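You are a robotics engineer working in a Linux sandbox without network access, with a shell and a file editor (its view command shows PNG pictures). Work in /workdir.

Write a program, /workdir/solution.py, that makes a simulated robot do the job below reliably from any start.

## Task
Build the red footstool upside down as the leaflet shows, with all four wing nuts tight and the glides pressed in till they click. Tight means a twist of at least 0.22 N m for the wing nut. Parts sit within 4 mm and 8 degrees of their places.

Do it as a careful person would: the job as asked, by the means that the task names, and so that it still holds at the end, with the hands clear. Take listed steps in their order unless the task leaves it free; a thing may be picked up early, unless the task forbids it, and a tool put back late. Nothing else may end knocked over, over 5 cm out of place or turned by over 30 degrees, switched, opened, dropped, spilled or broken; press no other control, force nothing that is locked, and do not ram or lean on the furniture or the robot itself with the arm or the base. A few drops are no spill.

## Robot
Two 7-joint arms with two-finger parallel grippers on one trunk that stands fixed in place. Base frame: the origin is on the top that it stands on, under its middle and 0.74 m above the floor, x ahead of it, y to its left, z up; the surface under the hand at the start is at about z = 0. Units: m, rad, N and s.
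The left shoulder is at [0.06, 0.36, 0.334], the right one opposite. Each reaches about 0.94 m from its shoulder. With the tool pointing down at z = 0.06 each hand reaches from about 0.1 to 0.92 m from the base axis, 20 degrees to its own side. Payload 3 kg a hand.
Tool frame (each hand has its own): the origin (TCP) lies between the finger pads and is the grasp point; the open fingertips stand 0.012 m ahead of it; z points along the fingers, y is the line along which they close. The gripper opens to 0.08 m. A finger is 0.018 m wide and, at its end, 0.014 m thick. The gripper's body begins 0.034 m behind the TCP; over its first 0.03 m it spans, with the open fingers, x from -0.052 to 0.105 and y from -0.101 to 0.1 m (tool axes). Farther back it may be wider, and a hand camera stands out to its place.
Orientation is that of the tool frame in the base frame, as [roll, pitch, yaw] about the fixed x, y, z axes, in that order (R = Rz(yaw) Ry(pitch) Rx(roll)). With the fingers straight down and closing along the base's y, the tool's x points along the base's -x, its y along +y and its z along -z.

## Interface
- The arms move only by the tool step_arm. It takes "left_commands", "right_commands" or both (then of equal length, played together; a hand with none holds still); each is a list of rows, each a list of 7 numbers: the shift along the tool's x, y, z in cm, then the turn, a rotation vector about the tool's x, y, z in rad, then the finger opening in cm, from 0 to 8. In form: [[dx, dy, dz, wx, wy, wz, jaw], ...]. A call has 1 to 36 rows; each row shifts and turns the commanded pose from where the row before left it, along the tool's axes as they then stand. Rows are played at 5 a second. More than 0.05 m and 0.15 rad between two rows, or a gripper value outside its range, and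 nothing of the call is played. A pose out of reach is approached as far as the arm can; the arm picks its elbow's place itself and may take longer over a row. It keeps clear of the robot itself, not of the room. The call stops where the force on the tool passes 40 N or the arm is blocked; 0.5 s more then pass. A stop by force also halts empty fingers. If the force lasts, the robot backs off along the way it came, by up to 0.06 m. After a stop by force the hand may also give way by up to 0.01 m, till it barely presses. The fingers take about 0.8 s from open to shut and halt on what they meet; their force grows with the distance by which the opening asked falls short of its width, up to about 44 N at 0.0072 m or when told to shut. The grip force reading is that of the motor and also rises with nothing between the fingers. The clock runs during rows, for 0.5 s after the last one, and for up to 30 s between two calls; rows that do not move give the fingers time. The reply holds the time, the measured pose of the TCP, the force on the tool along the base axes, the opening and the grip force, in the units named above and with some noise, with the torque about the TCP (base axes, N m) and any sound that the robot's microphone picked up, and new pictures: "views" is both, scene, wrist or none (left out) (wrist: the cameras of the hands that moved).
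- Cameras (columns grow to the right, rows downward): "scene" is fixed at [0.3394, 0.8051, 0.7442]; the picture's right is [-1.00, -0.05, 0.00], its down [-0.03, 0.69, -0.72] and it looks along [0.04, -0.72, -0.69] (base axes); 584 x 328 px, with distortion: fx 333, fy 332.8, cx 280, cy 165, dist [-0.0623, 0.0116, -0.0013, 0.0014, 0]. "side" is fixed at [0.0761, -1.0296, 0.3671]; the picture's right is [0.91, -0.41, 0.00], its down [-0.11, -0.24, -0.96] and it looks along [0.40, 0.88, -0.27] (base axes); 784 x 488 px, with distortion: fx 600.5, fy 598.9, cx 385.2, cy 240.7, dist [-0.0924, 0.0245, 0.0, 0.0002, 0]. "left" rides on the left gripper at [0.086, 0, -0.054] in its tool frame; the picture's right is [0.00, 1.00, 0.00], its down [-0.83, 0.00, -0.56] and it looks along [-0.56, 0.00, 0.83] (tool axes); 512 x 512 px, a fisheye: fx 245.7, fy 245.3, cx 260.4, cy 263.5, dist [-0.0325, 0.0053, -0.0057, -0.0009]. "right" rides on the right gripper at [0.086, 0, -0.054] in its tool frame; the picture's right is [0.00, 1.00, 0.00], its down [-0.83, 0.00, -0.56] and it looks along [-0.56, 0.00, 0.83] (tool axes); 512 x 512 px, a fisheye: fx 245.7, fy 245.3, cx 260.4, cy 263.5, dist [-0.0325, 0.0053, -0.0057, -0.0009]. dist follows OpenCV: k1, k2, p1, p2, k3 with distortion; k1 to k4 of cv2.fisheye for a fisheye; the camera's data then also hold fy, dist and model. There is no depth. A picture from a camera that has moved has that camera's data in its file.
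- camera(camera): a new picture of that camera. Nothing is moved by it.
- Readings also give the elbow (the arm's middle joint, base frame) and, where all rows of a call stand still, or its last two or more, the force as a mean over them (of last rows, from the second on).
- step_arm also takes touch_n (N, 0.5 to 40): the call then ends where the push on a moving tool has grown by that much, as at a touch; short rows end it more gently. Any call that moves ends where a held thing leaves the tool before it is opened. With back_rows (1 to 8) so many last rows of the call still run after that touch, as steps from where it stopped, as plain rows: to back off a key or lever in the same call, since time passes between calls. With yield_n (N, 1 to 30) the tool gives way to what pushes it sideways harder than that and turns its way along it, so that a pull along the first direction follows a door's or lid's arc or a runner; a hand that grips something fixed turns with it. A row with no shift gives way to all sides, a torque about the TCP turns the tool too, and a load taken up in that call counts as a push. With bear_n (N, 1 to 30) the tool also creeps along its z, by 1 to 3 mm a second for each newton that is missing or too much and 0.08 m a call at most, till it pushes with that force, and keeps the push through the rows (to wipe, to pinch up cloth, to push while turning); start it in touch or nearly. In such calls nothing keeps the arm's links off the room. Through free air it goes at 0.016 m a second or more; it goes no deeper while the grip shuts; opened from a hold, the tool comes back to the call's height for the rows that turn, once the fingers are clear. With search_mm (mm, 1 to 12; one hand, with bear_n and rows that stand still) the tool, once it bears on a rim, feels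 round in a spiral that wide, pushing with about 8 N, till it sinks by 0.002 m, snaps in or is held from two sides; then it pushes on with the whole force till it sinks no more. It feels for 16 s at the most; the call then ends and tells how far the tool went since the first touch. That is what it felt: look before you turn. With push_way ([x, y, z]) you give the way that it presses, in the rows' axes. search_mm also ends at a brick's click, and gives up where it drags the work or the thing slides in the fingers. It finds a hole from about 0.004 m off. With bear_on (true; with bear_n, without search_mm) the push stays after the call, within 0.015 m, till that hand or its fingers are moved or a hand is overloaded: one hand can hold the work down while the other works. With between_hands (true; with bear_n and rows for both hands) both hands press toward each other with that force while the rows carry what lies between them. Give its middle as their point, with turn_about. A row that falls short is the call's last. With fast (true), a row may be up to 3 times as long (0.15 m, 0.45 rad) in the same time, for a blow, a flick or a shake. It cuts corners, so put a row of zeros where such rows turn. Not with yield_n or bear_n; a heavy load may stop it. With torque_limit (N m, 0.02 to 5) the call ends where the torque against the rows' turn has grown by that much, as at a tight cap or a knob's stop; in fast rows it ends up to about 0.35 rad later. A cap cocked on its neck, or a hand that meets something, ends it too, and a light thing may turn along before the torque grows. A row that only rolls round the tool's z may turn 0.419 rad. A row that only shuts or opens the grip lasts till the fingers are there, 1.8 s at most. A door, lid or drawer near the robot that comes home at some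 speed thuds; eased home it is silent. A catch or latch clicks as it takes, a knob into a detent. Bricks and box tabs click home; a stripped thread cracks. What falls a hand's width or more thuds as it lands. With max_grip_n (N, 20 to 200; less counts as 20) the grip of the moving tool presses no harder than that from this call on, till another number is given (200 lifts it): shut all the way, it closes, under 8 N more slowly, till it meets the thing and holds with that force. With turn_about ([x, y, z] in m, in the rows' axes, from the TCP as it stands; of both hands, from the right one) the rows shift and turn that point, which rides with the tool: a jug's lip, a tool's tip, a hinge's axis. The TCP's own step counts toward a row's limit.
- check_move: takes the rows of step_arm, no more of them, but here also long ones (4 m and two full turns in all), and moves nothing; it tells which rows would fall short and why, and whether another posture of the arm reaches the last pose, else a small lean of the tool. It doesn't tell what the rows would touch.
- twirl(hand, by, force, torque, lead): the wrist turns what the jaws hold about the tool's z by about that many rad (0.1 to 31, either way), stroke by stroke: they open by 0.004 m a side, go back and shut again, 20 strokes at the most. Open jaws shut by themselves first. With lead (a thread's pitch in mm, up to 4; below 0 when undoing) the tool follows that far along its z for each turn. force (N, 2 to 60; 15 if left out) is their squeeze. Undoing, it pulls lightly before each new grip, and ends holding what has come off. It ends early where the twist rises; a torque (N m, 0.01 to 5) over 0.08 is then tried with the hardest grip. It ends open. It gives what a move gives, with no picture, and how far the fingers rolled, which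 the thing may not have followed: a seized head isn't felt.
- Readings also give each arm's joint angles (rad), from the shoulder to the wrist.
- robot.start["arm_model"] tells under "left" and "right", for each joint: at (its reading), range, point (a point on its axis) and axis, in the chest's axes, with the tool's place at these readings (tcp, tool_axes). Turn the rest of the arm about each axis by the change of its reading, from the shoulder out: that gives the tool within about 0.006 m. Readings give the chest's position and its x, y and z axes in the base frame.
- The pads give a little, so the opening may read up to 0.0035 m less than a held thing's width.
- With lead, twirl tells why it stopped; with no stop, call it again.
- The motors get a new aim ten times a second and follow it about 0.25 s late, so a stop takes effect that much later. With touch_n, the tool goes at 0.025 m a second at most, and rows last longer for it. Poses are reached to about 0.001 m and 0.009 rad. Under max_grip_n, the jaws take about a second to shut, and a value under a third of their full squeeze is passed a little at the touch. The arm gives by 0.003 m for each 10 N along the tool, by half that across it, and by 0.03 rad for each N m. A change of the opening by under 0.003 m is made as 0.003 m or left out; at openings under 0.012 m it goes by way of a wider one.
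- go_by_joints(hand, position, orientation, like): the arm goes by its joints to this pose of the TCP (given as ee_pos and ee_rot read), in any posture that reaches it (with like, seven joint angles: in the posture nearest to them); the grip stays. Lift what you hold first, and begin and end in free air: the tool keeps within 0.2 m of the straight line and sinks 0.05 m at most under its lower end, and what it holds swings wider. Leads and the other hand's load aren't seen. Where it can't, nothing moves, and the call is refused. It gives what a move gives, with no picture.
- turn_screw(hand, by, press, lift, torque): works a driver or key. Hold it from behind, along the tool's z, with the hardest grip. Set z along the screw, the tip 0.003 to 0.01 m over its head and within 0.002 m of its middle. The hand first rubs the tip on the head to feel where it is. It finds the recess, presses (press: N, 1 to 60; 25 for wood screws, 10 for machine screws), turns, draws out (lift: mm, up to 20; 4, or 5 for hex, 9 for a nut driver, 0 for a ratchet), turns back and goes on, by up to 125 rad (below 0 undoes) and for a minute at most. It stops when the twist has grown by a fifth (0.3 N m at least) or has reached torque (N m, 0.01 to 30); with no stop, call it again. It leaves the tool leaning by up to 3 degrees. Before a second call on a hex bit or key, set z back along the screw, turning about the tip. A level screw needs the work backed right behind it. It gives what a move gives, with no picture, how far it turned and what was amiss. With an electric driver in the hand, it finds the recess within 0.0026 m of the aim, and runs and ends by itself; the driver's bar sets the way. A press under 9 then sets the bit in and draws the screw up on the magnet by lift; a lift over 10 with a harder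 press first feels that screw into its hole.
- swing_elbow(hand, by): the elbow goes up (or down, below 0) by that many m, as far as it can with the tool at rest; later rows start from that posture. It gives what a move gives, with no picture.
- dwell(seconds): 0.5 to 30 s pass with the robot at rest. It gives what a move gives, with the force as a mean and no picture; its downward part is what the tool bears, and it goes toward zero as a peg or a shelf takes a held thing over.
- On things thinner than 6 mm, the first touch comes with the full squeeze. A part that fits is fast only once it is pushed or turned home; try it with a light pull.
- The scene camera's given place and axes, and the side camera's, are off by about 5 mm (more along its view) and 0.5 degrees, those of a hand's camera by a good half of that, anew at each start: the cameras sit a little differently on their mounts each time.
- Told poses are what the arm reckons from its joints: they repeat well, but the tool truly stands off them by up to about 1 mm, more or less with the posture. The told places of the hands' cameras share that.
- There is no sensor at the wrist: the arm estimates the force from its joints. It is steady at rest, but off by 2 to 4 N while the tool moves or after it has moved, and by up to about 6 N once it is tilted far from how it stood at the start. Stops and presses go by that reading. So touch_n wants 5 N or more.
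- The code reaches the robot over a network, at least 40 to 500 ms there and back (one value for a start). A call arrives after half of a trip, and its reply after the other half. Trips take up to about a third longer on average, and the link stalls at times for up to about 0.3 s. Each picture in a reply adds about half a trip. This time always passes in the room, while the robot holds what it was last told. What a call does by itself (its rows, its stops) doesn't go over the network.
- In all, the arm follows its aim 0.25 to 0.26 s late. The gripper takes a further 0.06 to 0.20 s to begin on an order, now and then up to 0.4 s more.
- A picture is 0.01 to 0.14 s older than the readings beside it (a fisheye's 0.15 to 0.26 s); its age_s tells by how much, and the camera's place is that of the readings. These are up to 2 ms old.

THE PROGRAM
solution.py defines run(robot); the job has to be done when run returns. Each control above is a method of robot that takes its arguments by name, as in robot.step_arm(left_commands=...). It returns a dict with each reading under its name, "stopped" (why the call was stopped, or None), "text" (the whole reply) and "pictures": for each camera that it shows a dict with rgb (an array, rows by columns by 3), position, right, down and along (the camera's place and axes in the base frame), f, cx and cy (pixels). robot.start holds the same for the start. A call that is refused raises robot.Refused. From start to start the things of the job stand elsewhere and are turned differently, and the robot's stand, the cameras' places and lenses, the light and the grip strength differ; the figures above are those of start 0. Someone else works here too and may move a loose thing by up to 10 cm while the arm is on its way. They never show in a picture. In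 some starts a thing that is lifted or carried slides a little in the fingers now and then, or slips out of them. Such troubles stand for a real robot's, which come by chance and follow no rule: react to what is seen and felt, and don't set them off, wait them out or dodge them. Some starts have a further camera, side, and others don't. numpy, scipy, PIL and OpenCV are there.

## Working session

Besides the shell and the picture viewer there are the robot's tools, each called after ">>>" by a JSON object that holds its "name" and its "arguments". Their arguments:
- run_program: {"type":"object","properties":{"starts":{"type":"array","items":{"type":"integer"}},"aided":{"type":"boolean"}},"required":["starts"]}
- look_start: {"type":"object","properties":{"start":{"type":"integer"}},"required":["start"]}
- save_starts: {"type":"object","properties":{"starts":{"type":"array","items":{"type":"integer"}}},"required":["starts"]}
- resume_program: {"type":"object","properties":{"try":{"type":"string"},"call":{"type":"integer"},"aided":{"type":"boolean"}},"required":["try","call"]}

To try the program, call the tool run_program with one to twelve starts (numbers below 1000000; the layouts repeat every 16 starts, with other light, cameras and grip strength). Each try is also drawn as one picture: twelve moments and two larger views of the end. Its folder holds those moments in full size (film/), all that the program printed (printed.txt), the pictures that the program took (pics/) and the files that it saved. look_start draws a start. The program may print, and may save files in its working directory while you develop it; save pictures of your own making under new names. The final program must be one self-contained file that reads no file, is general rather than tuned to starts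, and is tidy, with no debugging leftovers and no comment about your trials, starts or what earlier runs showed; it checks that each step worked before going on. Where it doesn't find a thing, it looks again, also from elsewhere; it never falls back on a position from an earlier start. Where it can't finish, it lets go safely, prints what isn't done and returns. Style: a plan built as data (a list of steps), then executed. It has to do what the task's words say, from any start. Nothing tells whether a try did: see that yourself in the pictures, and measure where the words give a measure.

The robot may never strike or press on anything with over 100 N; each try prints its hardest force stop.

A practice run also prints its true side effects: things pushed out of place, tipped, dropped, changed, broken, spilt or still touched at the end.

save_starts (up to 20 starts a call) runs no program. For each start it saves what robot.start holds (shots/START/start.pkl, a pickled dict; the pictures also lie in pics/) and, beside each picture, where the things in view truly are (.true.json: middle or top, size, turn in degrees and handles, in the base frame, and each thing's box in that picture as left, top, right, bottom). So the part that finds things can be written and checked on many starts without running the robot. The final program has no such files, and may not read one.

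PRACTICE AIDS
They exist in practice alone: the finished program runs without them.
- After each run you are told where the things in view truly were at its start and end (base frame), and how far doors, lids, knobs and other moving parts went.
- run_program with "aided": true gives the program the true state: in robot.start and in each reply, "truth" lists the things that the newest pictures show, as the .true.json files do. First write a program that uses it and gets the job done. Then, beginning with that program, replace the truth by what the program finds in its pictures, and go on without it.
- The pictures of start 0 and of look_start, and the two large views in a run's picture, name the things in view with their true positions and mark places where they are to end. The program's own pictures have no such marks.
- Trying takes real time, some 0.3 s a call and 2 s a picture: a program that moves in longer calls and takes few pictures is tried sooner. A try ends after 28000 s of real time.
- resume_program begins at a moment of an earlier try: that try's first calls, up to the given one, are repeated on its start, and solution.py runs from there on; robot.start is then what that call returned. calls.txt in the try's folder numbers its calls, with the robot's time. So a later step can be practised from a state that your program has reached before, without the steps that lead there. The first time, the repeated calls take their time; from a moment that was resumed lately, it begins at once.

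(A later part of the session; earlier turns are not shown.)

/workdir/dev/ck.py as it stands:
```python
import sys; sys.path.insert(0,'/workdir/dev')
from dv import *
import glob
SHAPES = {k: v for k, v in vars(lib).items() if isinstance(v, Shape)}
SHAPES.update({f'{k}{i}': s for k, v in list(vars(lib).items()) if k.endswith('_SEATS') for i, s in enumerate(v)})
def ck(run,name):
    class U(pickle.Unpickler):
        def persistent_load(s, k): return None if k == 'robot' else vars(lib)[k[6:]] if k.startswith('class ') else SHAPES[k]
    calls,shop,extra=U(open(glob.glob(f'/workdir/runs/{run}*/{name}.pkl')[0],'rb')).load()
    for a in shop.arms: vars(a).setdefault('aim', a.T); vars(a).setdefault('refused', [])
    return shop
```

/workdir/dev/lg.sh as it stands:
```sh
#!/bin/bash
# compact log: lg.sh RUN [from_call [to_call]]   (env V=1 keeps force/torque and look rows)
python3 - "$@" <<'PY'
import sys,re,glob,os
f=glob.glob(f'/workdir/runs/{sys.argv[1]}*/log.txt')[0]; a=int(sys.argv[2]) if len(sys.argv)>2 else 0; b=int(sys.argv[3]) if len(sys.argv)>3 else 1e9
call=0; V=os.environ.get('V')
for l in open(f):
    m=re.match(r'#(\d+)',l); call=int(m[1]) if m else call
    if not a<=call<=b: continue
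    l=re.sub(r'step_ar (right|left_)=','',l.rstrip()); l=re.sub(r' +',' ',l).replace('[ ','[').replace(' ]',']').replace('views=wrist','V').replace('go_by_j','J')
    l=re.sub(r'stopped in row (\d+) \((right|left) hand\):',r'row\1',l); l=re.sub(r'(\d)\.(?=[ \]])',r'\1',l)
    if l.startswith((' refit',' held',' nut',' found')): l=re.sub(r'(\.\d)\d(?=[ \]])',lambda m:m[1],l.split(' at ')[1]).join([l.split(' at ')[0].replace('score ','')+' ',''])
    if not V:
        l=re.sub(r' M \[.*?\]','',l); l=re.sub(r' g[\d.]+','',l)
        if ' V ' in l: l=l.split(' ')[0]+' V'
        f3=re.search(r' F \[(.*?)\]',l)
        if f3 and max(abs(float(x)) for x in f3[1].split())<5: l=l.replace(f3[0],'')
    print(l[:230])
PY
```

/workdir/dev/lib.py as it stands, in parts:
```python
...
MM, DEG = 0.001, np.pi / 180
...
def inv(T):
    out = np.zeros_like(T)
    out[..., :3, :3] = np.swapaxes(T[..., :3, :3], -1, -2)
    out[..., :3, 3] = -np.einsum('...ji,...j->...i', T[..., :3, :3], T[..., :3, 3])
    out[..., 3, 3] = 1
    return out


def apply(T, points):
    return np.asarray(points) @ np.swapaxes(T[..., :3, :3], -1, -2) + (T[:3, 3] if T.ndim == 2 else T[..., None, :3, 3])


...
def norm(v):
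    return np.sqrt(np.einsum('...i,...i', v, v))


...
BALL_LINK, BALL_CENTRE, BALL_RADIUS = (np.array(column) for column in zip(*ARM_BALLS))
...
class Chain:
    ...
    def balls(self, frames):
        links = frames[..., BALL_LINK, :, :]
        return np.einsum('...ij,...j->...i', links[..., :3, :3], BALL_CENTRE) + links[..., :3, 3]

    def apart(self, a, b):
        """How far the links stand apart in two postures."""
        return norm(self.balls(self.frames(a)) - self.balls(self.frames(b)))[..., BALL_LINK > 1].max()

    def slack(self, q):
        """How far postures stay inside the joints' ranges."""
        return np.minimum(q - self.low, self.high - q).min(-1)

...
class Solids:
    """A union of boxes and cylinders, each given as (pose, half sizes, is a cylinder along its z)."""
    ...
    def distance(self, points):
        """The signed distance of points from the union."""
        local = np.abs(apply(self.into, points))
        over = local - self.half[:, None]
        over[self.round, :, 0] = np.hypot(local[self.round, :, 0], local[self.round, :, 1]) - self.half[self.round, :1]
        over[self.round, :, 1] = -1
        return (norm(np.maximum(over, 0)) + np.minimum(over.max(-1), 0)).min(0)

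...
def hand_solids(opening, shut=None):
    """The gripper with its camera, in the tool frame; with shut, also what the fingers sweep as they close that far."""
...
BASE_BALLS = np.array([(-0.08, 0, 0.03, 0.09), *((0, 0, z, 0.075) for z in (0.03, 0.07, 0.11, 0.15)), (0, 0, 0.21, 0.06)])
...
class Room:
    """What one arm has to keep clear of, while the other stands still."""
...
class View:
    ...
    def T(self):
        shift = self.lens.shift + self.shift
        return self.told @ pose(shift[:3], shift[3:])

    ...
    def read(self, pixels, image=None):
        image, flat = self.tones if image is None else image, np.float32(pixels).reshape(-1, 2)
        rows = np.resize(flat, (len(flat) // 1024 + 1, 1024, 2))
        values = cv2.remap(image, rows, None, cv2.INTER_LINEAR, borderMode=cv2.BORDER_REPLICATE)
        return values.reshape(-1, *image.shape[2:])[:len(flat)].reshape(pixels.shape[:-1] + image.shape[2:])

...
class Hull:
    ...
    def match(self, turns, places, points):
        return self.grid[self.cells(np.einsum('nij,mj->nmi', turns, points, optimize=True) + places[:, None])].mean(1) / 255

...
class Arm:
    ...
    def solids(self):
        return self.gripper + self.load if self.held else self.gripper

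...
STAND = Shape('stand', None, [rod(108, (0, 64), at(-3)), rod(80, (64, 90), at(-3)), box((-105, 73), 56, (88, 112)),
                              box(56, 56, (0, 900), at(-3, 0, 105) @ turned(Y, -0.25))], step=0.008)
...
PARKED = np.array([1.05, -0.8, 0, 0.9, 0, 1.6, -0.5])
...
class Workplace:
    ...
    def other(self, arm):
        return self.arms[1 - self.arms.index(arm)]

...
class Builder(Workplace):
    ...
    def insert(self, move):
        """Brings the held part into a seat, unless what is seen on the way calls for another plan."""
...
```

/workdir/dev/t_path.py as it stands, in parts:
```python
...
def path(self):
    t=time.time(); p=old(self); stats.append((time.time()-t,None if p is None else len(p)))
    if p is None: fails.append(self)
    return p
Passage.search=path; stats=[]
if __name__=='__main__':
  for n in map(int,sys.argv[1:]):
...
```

```bash
cd /workdir; cat dev/t_own.py | head -50; grep -h -B0 "REFUSED\|OTHER POSTURE" runs/0[123]*/log.txt | cut -c1-220 | sed 's/go_by_joints REFUSED it found no way there; nothing moved//' | sort -k2 | uniq -f1 | head -50
```

```text
import sys; sys.path.insert(0,'/workdir/dev')
from ck import *
import re,glob
shop=ck('020','twisted')
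def own(arm,q,other=PARKED):
    shop.other(arm).q=other
    room=Room(arm,shop.other(arm),shop.fixed[:1]); solids=hand_solids(0.04)
    frames=arm.chain.frames(q[None]); balls=arm.chain.balls(frames)[0]; T=frames[0,7]
    names=['ownbase']*5+['otherbase']*5+[f'o{l}' for l in BALL_LINK]+['ohand']*6+[f'own{l}' for l in BALL_LINK[BALL_LINK<2]]
    fixed=np.concatenate([room.balls,balls[BALL_LINK<2]]); radii=np.concatenate([room.radii,BALL_RADIUS[BALL_LINK<2]])
    tool=solids.distance(apply(inv(T),fixed))-radii
    far=norm(balls[BALL_LINK>3][:,None]-fixed)-BALL_RADIUS[BALL_LINK>3][:,None]-radii
    wrist=solids.distance(apply(inv(T),balls[BALL_LINK==4]))-BALL_RADIUS[BALL_LINK==4]
    st=room.tree.query(apply(T,solids.corners))[0].min()
    return f'tool {tool.min()/MM:.0f} {names[tool.argmin()]}; links {far.min()/MM:.0f} {names[far.min(0).argmin()]}; wrist {wrist.min()/MM:.0f}; stand {st/MM:.0f}; tcp {T[:3,3].round(2)}'
seen=set()
for f in sorted(glob.glob('/workdir/runs/*/log.txt')):
    lines=open(f).read().split('\n')
    for i,l in enumerate(lines):
        if 'go_by_joints REFUSED' in l:
            a=re.findall(r'\[([^\]]*)\]',l)
            if len(a)<2: continue
            q0,q1=(np.array(x.split(),float) for x in a[:2])
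            hand=next((m.group(1) for k in lines[i+1:i+3]+lines[i-1::-1] for m in [re.match(r'#\d+ t\S+ ([lr]) ',k)] if m))
            arm=shop.arms['lr'.index(hand)]
            print(f.split('/')[3],hand,q0,q1); print('    from',own(arm,q0)); print('    to  ',own(arm,q1))
--
#208 
#508  [ 0.33 -0.07  0.5   1.99 -0.39  0.99 -1.17] [-0.73  0.34  1.78  2.25 -0.45  1.26 -3.32]
#591  [ 0.33 -1.08 -0.83  2.7  -0.71  1.6  -2.84] [ 0.88 -1.47 -1.68  2.91 -1.5   1.76 -2.69]
#593  [ 0.7  -1.33 -1.07  2.76 -0.93  1.84 -2.81] [ 0.88 -1.47 -1.68  2.91 -1.5   1.76 -2.69]
#304  [ 1.02  0.27  0.27  2.6  -0.07  0.07  1.09] [ 1.33  0.47  0.06  2.12 -0.05  0.55  1.34]
#208  [ 1.05  0.27 -0.93  2.63 -2.63  0.33 -1.65] [ 0.58 -0.21 -0.63  2.26 -1.47  0.12 -1.07]
#209  [ 1.05  0.27 -0.93  2.63 -2.63  0.33 -1.65] [ 0.84 -0.7  -0.73  2.65 -1.33  0.75 -0.77]
#595  [ 1.13 -1.31 -1.34  2.71 -1.07  1.75 -2.57] [ 0.88 -1.47 -1.68  2.91 -1.5   1.76 -2.69]
#308  [ 1.14 -0.45 -0.22  2.1   0.19  0.72  1.2 ] [ 1.33  0.47  0.06  2.12 -0.05  0.55  1.34]
#45  [ 1.28  0.27  0.1   2.48 -0.07  0.4  -1.71] [ 1.39  0.43  0.03  2.18 -0.02  0.53 -1.7 ]
#298  [ 1.42 -0.11 -0.3   2.08 -0.06  1.16  1.29] [ 1.33  0.47  0.06  2.12 -0.05  0.55  1.34]
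#275  [ 2.07  0.59 -1.59  2.88  0.96  0.51 -2.3 ] [ 1.6  -0.07 -1.53  2.56  0.55  1.15 -0.32]
#589  [-0.31 -0.5  -0.15  2.6  -0.09  1.04 -3.01] [ 0.88 -1.47 -1.68  2.91 -1.5   1.76 -2.69]
#574  [-0.33  0.04  0.57  1.87 -0.56  1.49 -0.06] [-2.03  0.91  1.49  2.83 -1.16  1.39  0.41]
#576  [-1.28  0.51  1.21  2.26 -0.75  1.62  0.09] [-2.03  0.91  1.49  2.83 -1.16  1.39  0.41]
#308  [-1.31  0.61  1.52  2.06 -1.32  1.79 -1.68] [-0.03 -0.63  0.49  2.13 -0.02  1.55 -2.77]
#578  [-1.88  0.63  1.67  2.54 -0.77  1.62  0.12] [-2.03  0.91  1.49  2.83 -1.16  1.39  0.41]
#605  [-1.91  0.53  1.55  2.78 -0.92  1.32 -2.61] [-2.23  0.7   1.59  2.94 -1.17  1.06 -2.83]
#580  [-2.21  0.93  1.86  2.78 -0.9   1.62  0.29] [-2.03  0.91  1.49  2.83 -1.16  1.39  0.41]
#607  [-2.39  0.31  1.86  2.99 -0.82  0.73 -3.06] [-2.23  0.7   1.59  2.94 -1.17  1.06 -2.83]
#609  [-2.5   0.68  2.    2.97 -0.87  1.1  -3.  ] [-2.23  0.7   1.59  2.94 -1.17  1.06 -2.83]
#306  [1.   0.1  0.34 2.48 0.06 0.42 1.09] [ 1.33  0.47  0.06  2.12 -0.05  0.55  1.34]
#300  [1.09 0.17 0.14 2.41 0.51 1.14 0.96] [ 1.33  0.47  0.06  2.12 -0.05  0.55  1.34]
#302  [1.19 0.18 0.14 2.25 0.13 0.89 1.25] [ 1.33  0.47  0.06  2.12 -0.05  0.55  1.34]
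  OTHER POSTURE [ 0.19  0.03  0.26  1.76 -0.01  1.31 -0.82] [ 0.43  0.02  0.01  1.76 -0.    1.31 -0.82]
  OTHER POSTURE [ 0.38  0.02  0.18  2.31 -0.01  0.81 -3.13] [ 0.69  0.02 -0.12  2.32  0.    0.8  -3.14]
  OTHER POSTURE [ 1.11 -0.04 -0.35  2.11 -0.01  1.07 -0.16] [ 0.95 -0.04 -0.2   2.11 -0.    1.07 -0.16]
  OTHER POSTURE [ 1.21  0.02 -0.28  2.25  0.01  0.87 -2.01] [ 0.74  0.02  0.2   2.24 -0.    0.88 -2.  ]
  OTHER POSTURE [ 1.79 -1.12 -1.03  2.7  -0.92  1.34 -0.99] [ 1.26 -1.07 -0.37  2.6  -0.35  1.43 -0.33]
  OTHER POSTURE [ 1.93 -1.23 -1.23  2.63 -1.11  1.43 -2.21] [ 1.96 -1.31 -1.24  2.63 -1.16  1.5  -2.19]
  OTHER POSTURE [-1.82 -1.19  0.85  2.72  0.77  1.48 -3.08] [-1.92 -1.3   0.89  2.71  0.85  1.58 -3.16]
#237 step_arm REFUSED row 3 steps farther than a row can; nothing moved [0.84 0.27 0.1  2.34 0.07 0.38 0.69] 0
```

```bash
cd /workdir; cat > dev/t_own.py <<'EOF'
import sys; sys.path.insert(0,'/workdir/dev')
from ck import *
import re,glob
shop=ck('031_start14','s6_4')
def own(arm,q,w=0.03,other=PARKED):
    shop.other(arm).q=other
    room=Room(arm,shop.other(arm),shop.fixed[:1]); solids=hand_solids(w)
    frames=arm.chain.frames(q[None]); balls=arm.chain.balls(frames)[0]; T=frames[0,7]
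    n=len(BASE_BALLS)
    names=[f'ownbase{k}' for k in range(n)]+[f'otherbase{k}' for k in range(n)]+[f'o{l}' for l in BALL_LINK]+['ohand']*6+[f'own{l}.{k}' for k,l in enumerate(BALL_LINK) if l<3]
    fixed=np.concatenate([room.balls,balls[BALL_LINK<3]]); radii=np.concatenate([room.radii,BALL_RADIUS[BALL_LINK<3]])
    tool=solids.distance(apply(inv(T),fixed))-radii
    piece=np.argmin([Solids([p]).distance(apply(inv(T),fixed[[tool.argmin()]]))[0] for p in solids.pieces])
    ks=np.flatnonzero(BALL_LINK>3)
    far=(norm(balls[ks][:,None]-fixed)-BALL_RADIUS[ks][:,None]-radii)[:,:-int((BALL_LINK==2).sum())]
    wrist=solids.distance(apply(inv(T),balls[BALL_LINK==4]))-BALL_RADIUS[BALL_LINK==4]
    st=solids.distance(apply(inv(T),STAND.cloud)); stl=(room.tree.query(balls)[0]-BALL_RADIUS)[BALL_LINK>1]
    return f'tool {tool.min()/MM:.0f} p{piece} {names[tool.argmin()]}; links {far.min()/MM:.0f} b{ks[far.min(1).argmin()]} {names[far.min(0).argmin()]}; wrist {wrist.min()/MM:.0f}; stand {st.min()/MM:.0f} {stl.min()/MM:.0f}; tcp {T[:3,3].round(2)}'
if __name__=='__main__':
  seen=set()
  for f in sorted(glob.glob('/workdir/runs/0[2-9]*/log.txt')):
    if sys.argv[1:] and f.split('/')[3]<sys.argv[1]: continue
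    lines=open(f).read().split('\n')
    for i,l in enumerate(lines):
        if 'go_by_joints REFUSED' in l or 'OTHER POSTURE' in l:
            a=re.findall(r'\[([^\]]*)\]',l)
            if len(a)<2: continue
            q0,q1=(np.array(x.split(),float) for x in a[:2])
            hand=next((m.group(1) for k in lines[i+1:i+3]+lines[i-1::-1] for m in [re.match(r'#\d+ t\S+ ([lr]) ',k)] if m))
            arm=shop.arms['lr'.index(hand)]
            if 'OTHER' in l and arm.chain.apart(q0,q1)<0.012: continue
            for tag,q in (('ok ',q0),('BAD' if 'REFUSED' in l else 'OTH',q1)):
                if (tag,q.tobytes()) not in seen: print(f.split('/')[3][:3],hand,tag,q,own(arm,q))
                seen.add((tag,q.tobytes()))
EOF
python3 dev/t_own.py
```

```text
024 r ok  [ 1.42 -0.11 -0.3   2.08 -0.06  1.16  1.29] tool 198 p0 o1; links 167 b14 own1.6; wrist 15; stand 250 199; tcp [0.3  0.11 0.38]
024 r BAD [ 1.33  0.47  0.06  2.12 -0.05  0.55  1.34] tool 12 p0 otherbase4; links 76 b22 o1; wrist 15; stand 106 77; tcp [0.16 0.21 0.09]
024 r ok  [1.09 0.17 0.14 2.41 0.51 1.14 0.96] tool 149 p0 otherbase4; links 138 b14 own1.6; wrist 15; stand 38 136; tcp [0.12 0.03 0.14]
024 r ok  [1.19 0.18 0.14 2.25 0.13 0.89 1.25] tool 82 p0 otherbase4; links 137 b23 o1; wrist 15; stand 122 104; tcp [0.16 0.13 0.18]
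024 r ok  [ 1.02  0.27  0.27  2.6  -0.07  0.07  1.09] tool 111 p0 otherbase4; links 117 b14 own1.6; wrist 15; stand 33 40; tcp [0.17 0.1  0.09]
024 r ok  [1.   0.1  0.34 2.48 0.06 0.42 1.09] tool 93 p0 otherbase4; links 130 b14 own1.6; wrist 15; stand 93 59; tcp [0.17 0.13 0.17]
024 r ok  [ 1.14 -0.45 -0.22  2.1   0.19  0.72  1.2 ] tool 394 p0 own2.9; links 165 b14 own1.6; wrist 15; stand 368 273; tcp [0.39 0.07 0.62]
025 l ok  [-1.31  0.61  1.52  2.06 -1.32  1.79 -1.68] tool 289 p0 own2.9; links 169 b14 own1.6; wrist 15; stand 656 440; tcp [0.57 0.51 0.31]
025 l BAD [-0.03 -0.63  0.49  2.13 -0.02  1.55 -2.77] tool 308 p2 own0.0; links 163 b14 own1.6; wrist 15; stand 426 184; tcp [0.39 0.18 0.52]
028 l ok  [ 1.79 -1.12 -1.03  2.7  -0.92  1.34 -0.99] tool 123 p0 own1.2; links 106 b14 own1.6; wrist 15; stand 308 303; tcp [0.33 0.14 0.28]
028 l OTH [ 1.26 -1.07 -0.37  2.6  -0.35  1.43 -0.33] tool 157 p3 own1.2; links 117 b14 own1.6; wrist 15; stand 265 341; tcp [0.28 0.17 0.44]
029 l ok  [ 1.28  0.27  0.1   2.48 -0.07  0.4  -1.71] tool 88 p0 otherbase4; links 130 b14 own1.6; wrist 15; stand 50 84; tcp [ 0.14 -0.11  0.09]
029 l BAD [ 1.39  0.43  0.03  2.18 -0.02  0.53 -1.7 ] tool 12 p0 otherbase4; links 76 b25 otherbase4; wrist 15; stand 80 115; tcp [ 0.14 -0.19  0.09]
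030 r ok  [ 2.07  0.59 -1.59  2.88  0.96  0.51 -2.3 ] tool 137 p0 own0.0; links 81 b20 own0.0; wrist 15; stand 367 96; tcp [ 0.39 -0.33  0.12]
030 r BAD [ 1.6  -0.07 -1.53  2.56  0.55  1.15 -0.32] tool 158 p3 own0.0; links 122 b14 own1.6; wrist 15; stand 372 316; tcp [ 0.4  -0.24  0.17]
031 r ok  [ 0.33 -0.07  0.5   1.99 -0.39  0.99 -1.17] tool 374 p0 own2.9; links 174 b14 own1.6; wrist 15; stand 412 234; tcp [0.49 0.04 0.43]
031 r BAD [-0.73  0.34  1.78  2.25 -0.45  1.26 -3.32] tool 275 p3 o1; links 153 b14 own1.6; wrist 15; stand 247 248; tcp [0.33 0.01 0.27]
031 l ok  [-0.33  0.04  0.57  1.87 -0.56  1.49 -0.06] tool 319 p3 own2.9; links 182 b14 own1.6; wrist 15; stand 582 302; tcp [0.6  0.34 0.4 ]
031 l BAD [-2.03  0.91  1.49  2.83 -1.16  1.39  0.41] tool 101 p3 ownbase4; links 90 b14 own1.6; wrist 15; stand 367 448; tcp [0.27 0.45 0.08]
031 l ok  [-1.28  0.51  1.21  2.26 -0.75  1.62  0.09] tool 235 p3 own0.0; links 152 b14 own1.6; wrist 15; stand 485 420; tcp [0.43 0.48 0.17]
031 l ok  [-1.88  0.63  1.67  2.54 -0.77  1.62  0.12] tool 138 p3 own0.0; links 124 b14 own1.6; wrist 15; stand 441 420; tcp [0.34 0.48 0.18]
031 l ok  [-2.21  0.93  1.86  2.78 -0.9   1.62  0.29] tool 70 p3 own0.0; links 96 b14 own1.6; wrist 15; stand 397 430; tcp [0.28 0.47 0.17]
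031 l ok  [-0.31 -0.5  -0.15  2.6  -0.09  1.04 -3.01] tool 264 p2 own1.2; links 117 b14 own1.6; wrist 15; stand 592 236; tcp [0.4  0.53 0.32]
031 l BAD [ 0.88 -1.47 -1.68  2.91 -1.5   1.76 -2.69] tool 106 p0 ownbase3; links 71 b20 own1.2; wrist 15; stand 366 444; tcp [0.27 0.45 0.08]
031 l ok  [ 0.33 -1.08 -0.83  2.7  -0.71  1.6  -2.84] tool 123 p2 own1.2; links 106 b14 own1.6; wrist 15; stand 521 343; tcp [0.27 0.55 0.31]
031 l ok  [ 0.7  -1.33 -1.07  2.76 -0.93  1.84 -2.81] tool 98 p2 own1.2; links 97 b25 own1.2; wrist 15; stand 456 426; tcp [0.27 0.51 0.25]
031 l ok  [ 1.13 -1.31 -1.34  2.71 -1.07  1.75 -2.57] tool 140 p2 own1.2; links 105 b14 own1.6; wrist 15; stand 402 487; tcp [0.34 0.43 0.18]
031 l ok  [-1.91  0.53  1.55  2.78 -0.92  1.32 -2.61] tool 134 p0 ownbase3; links 96 b14 own1.6; wrist 15; stand 388 401; tcp [0.27 0.47 0.1 ]
031 l BAD [-2.23  0.7   1.59  2.94 -1.17  1.06 -2.83] tool 106 p0 ownbase3; links 62 b20 own0.0; wrist 15; stand 369 399; tcp [0.27 0.46 0.08]
031 l ok  [-2.39  0.31  1.86  2.99 -0.82  0.73 -3.06] tool 105 p0 ownbase3; links 52 b20 own0.0; wrist 15; stand 367 335; tcp [0.27 0.45 0.08]
031 l ok  [-2.5   0.68  2.    2.97 -0.87  1.1  -3.  ] tool 112 p0 ownbase4; links 62 b20 own0.0; wrist 15; stand 368 365; tcp [0.28 0.44 0.13]
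031 l ok  [-1.82 -1.19  0.85  2.72  0.77  1.48 -3.08] tool 128 p0 own0.0; links 104 b14 own1.6; wrist 15; stand 568 140; tcp [0.27 0.58 0.32]
031 l OTH [-1.92 -1.3   0.89  2.71  0.85  1.58 -3.16] tool 121 p0 own0.0; links 105 b14 own1.6; wrist 15; stand 567 154; tcp [0.27 0.58 0.32]
031 r ok  [ 1.93 -1.23 -1.23  2.63 -1.11  1.43 -2.21] tool 195 p2 own0.0; links 92 b17 own0.0; wrist 15; stand 279 328; tcp [ 0.37 -0.14  0.24]
031 r OTH [ 1.96 -1.31 -1.24  2.63 -1.16  1.5  -2.19] tool 193 p2 own0.0; links 88 b17 own0.0; wrist 15; stand 276 329; tcp [ 0.37 -0.14  0.24]
```

```bash
cd /workdir; cat > /tmp/t.py <<'EOF'
import sys; sys.path.insert(0,'/workdir/dev')
from t_own import *
arm=shop.arms[0]
print(arm.chain.low,arm.chain.high)
for tag,q in [('BAD',[-2.03,0.91,1.49,2.83,-1.16,1.39,0.41]),('BAD',[0.88,-1.47,-1.68,2.91,-1.5,1.76,-2.69]),('BAD',[-2.23,0.7,1.59,2.94,-1.17,1.06,-2.83]),('ok',[-2.39,0.31,1.86,2.99,-0.82,0.73,-3.06]),('ok',[-2.5,0.68,2.,2.97,-0.87,1.1,-3.]),('ok',[-2.21,0.93,1.86,2.78,-0.9,1.62,0.29]),('ok',[-1.91,0.53,1.55,2.78,-0.92,1.32,-2.61]),('ok',[1.13,-1.31,-1.34,2.71,-1.07,1.75,-2.57])]:
    F=arm.chain.frames(np.array(q)); b=arm.chain.balls(F)
    print(tag,q,'elbow',F[3,:3,3].round(2),'wrist',F[4,:3,3].round(2),'flange',F[6,:3,3].round(2),'low',[(b[BALL_LINK==k,2]-BALL_RADIUS[BALL_LINK==k]).min().round(3) for k in (2,3,4,5,6)], 'slack',arm.chain.slack(np.array(q)).round(2))
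EOF
python3 /tmp/t.py; dev/lg.sh 031_start14 596 640 | cut -c1-170 | grep -v refit | head -60
```

```text
[-2.862 -1.728 -2.862  0.105 -2.862 -0.576 -3.648] [2.862 1.728 2.862 3.037 2.862 3.124 2.077]
BAD [-2.03, 0.91, 1.49, 2.83, -1.16, 1.39, 0.41] elbow [0.02 0.62 0.52] wrist [0.31 0.48 0.3 ] flange [0.37 0.43 0.26] low [np.float64(0.422), np.float64(0.419), np.float64(0.234), np.float64(0.2), np.float64(0.131)] slack 0.21
BAD [0.88, -1.47, -1.68, 2.91, -1.5, 1.76, -2.69] elbow [-0.08  0.66  0.36] wrist [0.28 0.49 0.3 ] flange [0.34 0.44 0.28] low [np.float64(0.245), np.float64(0.279), np.float64(0.239), np.float64(0.214), np.float64(0.163)] slack 0.13
BAD [-2.23, 0.7, 1.59, 2.94, -1.17, 1.06, -2.83] elbow [0.   0.57 0.58] wrist [0.27 0.48 0.3 ] flange [0.34 0.44 0.27] low [np.float64(0.462), np.float64(0.463), np.float64(0.244), np.float64(0.212), np.float64(0.162)] slack 0.1
ok [-2.39, 0.31, 1.86, 2.99, -0.82, 0.73, -3.06] elbow [0.06 0.47 0.64] wrist [0.26 0.46 0.3 ] flange [0.34 0.44 0.27] low [np.float64(0.508), np.float64(0.518), np.float64(0.25), np.float64(0.212), np.float64(0.162)] slack 0.05
ok [-2.5, 0.68, 2.0, 2.97, -0.87, 1.1, -3.0] elbow [-0.03  0.52  0.6 ] wrist [0.27 0.46 0.36] flange [0.35 0.43 0.33] low [np.float64(0.465), np.float64(0.509), np.float64(0.299), np.float64(0.265), np.float64(0.215)] slack 0.07
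ok [-2.21, 0.93, 1.86, 2.78, -0.9, 1.62, 0.29] elbow [-0.02  0.6   0.54] wrist [0.32 0.48 0.39] flange [0.39 0.44 0.35] low [np.float64(0.421), np.float64(0.474), np.float64(0.33), np.float64(0.287), np.float64(0.216)] slack 0.26
ok [-1.91, 0.53, 1.55, 2.78, -0.92, 1.32, -2.61] elbow [0.08 0.54 0.61] wrist [0.34 0.46 0.32] flange [0.4  0.42 0.26] low [np.float64(0.486), np.float64(0.497), np.float64(0.261), np.float64(0.203), np.float64(0.162)] slack 0.26
ok [1.13, -1.31, -1.34, 2.71, -1.07, 1.75, -2.57] elbow [0.   0.67 0.43] wrist [0.35 0.48 0.4 ] flange [0.41 0.42 0.38] low [np.float64(0.325), np.float64(0.377), np.float64(0.338), np.float64(0.315), np.float64(0.265)] slack 0.33
#596 Joints REFUSED it found no way there; nothing moved [1.13 -1.31 -1.34 2.71 -1.07 1.75 -2.57] [0.88 -1.47 -1.68 2.91 -1.5 1.76 -2.69]
#597 Joints REFUSED it found no way there; nothing moved [1.13 -1.31 -1.34 2.71 -1.07 1.75 -2.57] [0.88 -1.47 -1.68 2.91 -1.5 1.76 -2.69]
!! TROUBLE the left arm finds no free path < action set_in take travel follow_path
-- review [336.4 434.7 183.6]
#598 t1177.0 l J p [475.5 434.7 320.3] w29.2
#599 V
#600 t1179.9 l J p [405.6 554.3 319.9] w29.2
#601 V
#602 t1184.0 l J p [267.5 554.2 320.1] w29.2
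#603 V
 hints []
-- choose wing nut: l3.0 x0 z15 p-20 w14 from [271 453 -0] to [373 -53 122] (1.9s)
#604 t1192.7 l J p [274 474.2 104.3] w29.2
#605 Joints REFUSED it found no way there; nothing moved [-1.91 0.53 1.55 2.78 -0.92 1.32 -2.61] [-2.23 0.7 1.59 2.94 -1.17 1.06 -2.83]
#606 t1195.7 l 7 p [271.4 452.8 80.6] w29.2
#607 Joints REFUSED it found no way there; nothing moved [-2.39 0.31 1.86 2.99 -0.82 0.73 -3.06] [-2.23 0.7 1.59 2.94 -1.17 1.06 -2.83]
#608 t1197.4 l J p [273.8 444 131.1] w29.2
#609 Joints REFUSED it found no way there; nothing moved [-2.5 0.68 2 2.97 -0.87 1.1 -3] [-2.23 0.7 1.59 2.94 -1.17 1.06 -2.83]
#610 Joints REFUSED it found no way there; nothing moved [-2.5 0.68 2 2.97 -0.87 1.1 -3] [-2.23 0.7 1.59 2.94 -1.17 1.06 -2.83]
#611 Joints REFUSED it found no way there; nothing moved [-2.5 0.68 2 2.97 -0.87 1.1 -3] [-2.23 0.7 1.59 2.94 -1.17 1.06 -2.83]
#612 Joints REFUSED it found no way there; nothing moved [-2.5 0.68 2 2.97 -0.87 1.1 -3] [-2.23 0.7 1.59 2.94 -1.17 1.06 -2.83]
!! TROUBLE the left arm finds no free path < action set_in take travel follow_path
-- review [273.8 444 131.1]
#613 t1200.5 l J p [232.3 492 97.5] w29.2
#614 t1202.8 l J p [393.8 513.1 320.4] w29.2
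#615 V
#616 t1205.2 l J p [342.9 563.8 319.8] w29.2
#617 V
 OTHER POSTURE [-1.82 -1.19 0.85 2.72 0.77 1.48 -3.08] [-1.92 -1.3 0.89 2.71 0.85 1.58 -3.16]
#618 t1208.8 l J p [274.3 582.5 319.5] w29.2
 OTHER POSTURE [-1.82 -1.19 0.85 2.72 0.77 1.48 -3.08] [-1.92 -1.3 0.89 2.71 0.85 1.58 -3.16]
#619 t1209.6 l J p [274.3 582.4 319.6] w29.2
 OTHER POSTURE [-1.82 -1.19 0.85 2.72 0.77 1.48 -3.08] [-1.92 -1.3 0.89 2.71 0.85 1.58 -3.16]
#620 t1210.5 l J p [274.3 582.4 319.7] w29.2
 OTHER POSTURE [-1.82 -1.19 0.85 2.72 0.77 1.48 -3.08] [-1.92 -1.3 0.89 2.71 0.85 1.58 -3.16]
#621 t1211.3 l J p [274.3 582.4 319.6] w29.2
 OTHER POSTURE [-1.82 -1.19 0.85 2.72 0.77 1.48 -3.08] [-1.92 -1.3 0.89 2.71 0.85 1.58 -3.16]
#622 t1212.1 l J p [274.3 582.4 319.7] w29.2
 OTHER POSTURE [-1.82 -1.19 0.85 2.72 0.77 1.48 -3.08] [-1.92 -1.3 0.89 2.71 0.85 1.58 -3.16]
#623 t1213.0 l J p [274.3 582.4 319.7] w29.2
!! TROUBLE the left arm finds no free path < review look_around look_from travel follow_path
-- review [274.3 582.4 319.7]
#624 t1215.4 l J p [274.4 720.6 319.6] w29.2
#625 V
#626 t1218.0 l J p [290.3 608.8 239.9] w29.2
#627 V
#628 t1220.6 l J p [394.9 651.4 320.3] w29.2
#629 V
 hints []
-- choose wing nut: l3.3 x0 z16 p30 w14 from [271 453 -0] to [373 -53 122] (1.8s)
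#630 t1229.3 l J p [271.4 453.1 80.8] w29.2
#631 V
#632 t1232.7 l 8 touch=10 p [272.2 453.5 46.2] w29.2
#633 V
#634 t1235.8 l 7 touch=10 p [272.4 453 16] w29.2
#635 t1237.0 l 1 p [272.4 453 16] w13.6
#636 t1238.6 l 5 p [271.8 453.4 80.7] w13.6
#637 V
 held wing nut 0.66 [271.5 453.8 64.8] yaw -11.2 tilt 0.0 moved [0.3 0.3 0.1] [0.0 0.1 -0.1]
#638 t1243.0 l J p [423.8 282.7 345.4] w13.6
```

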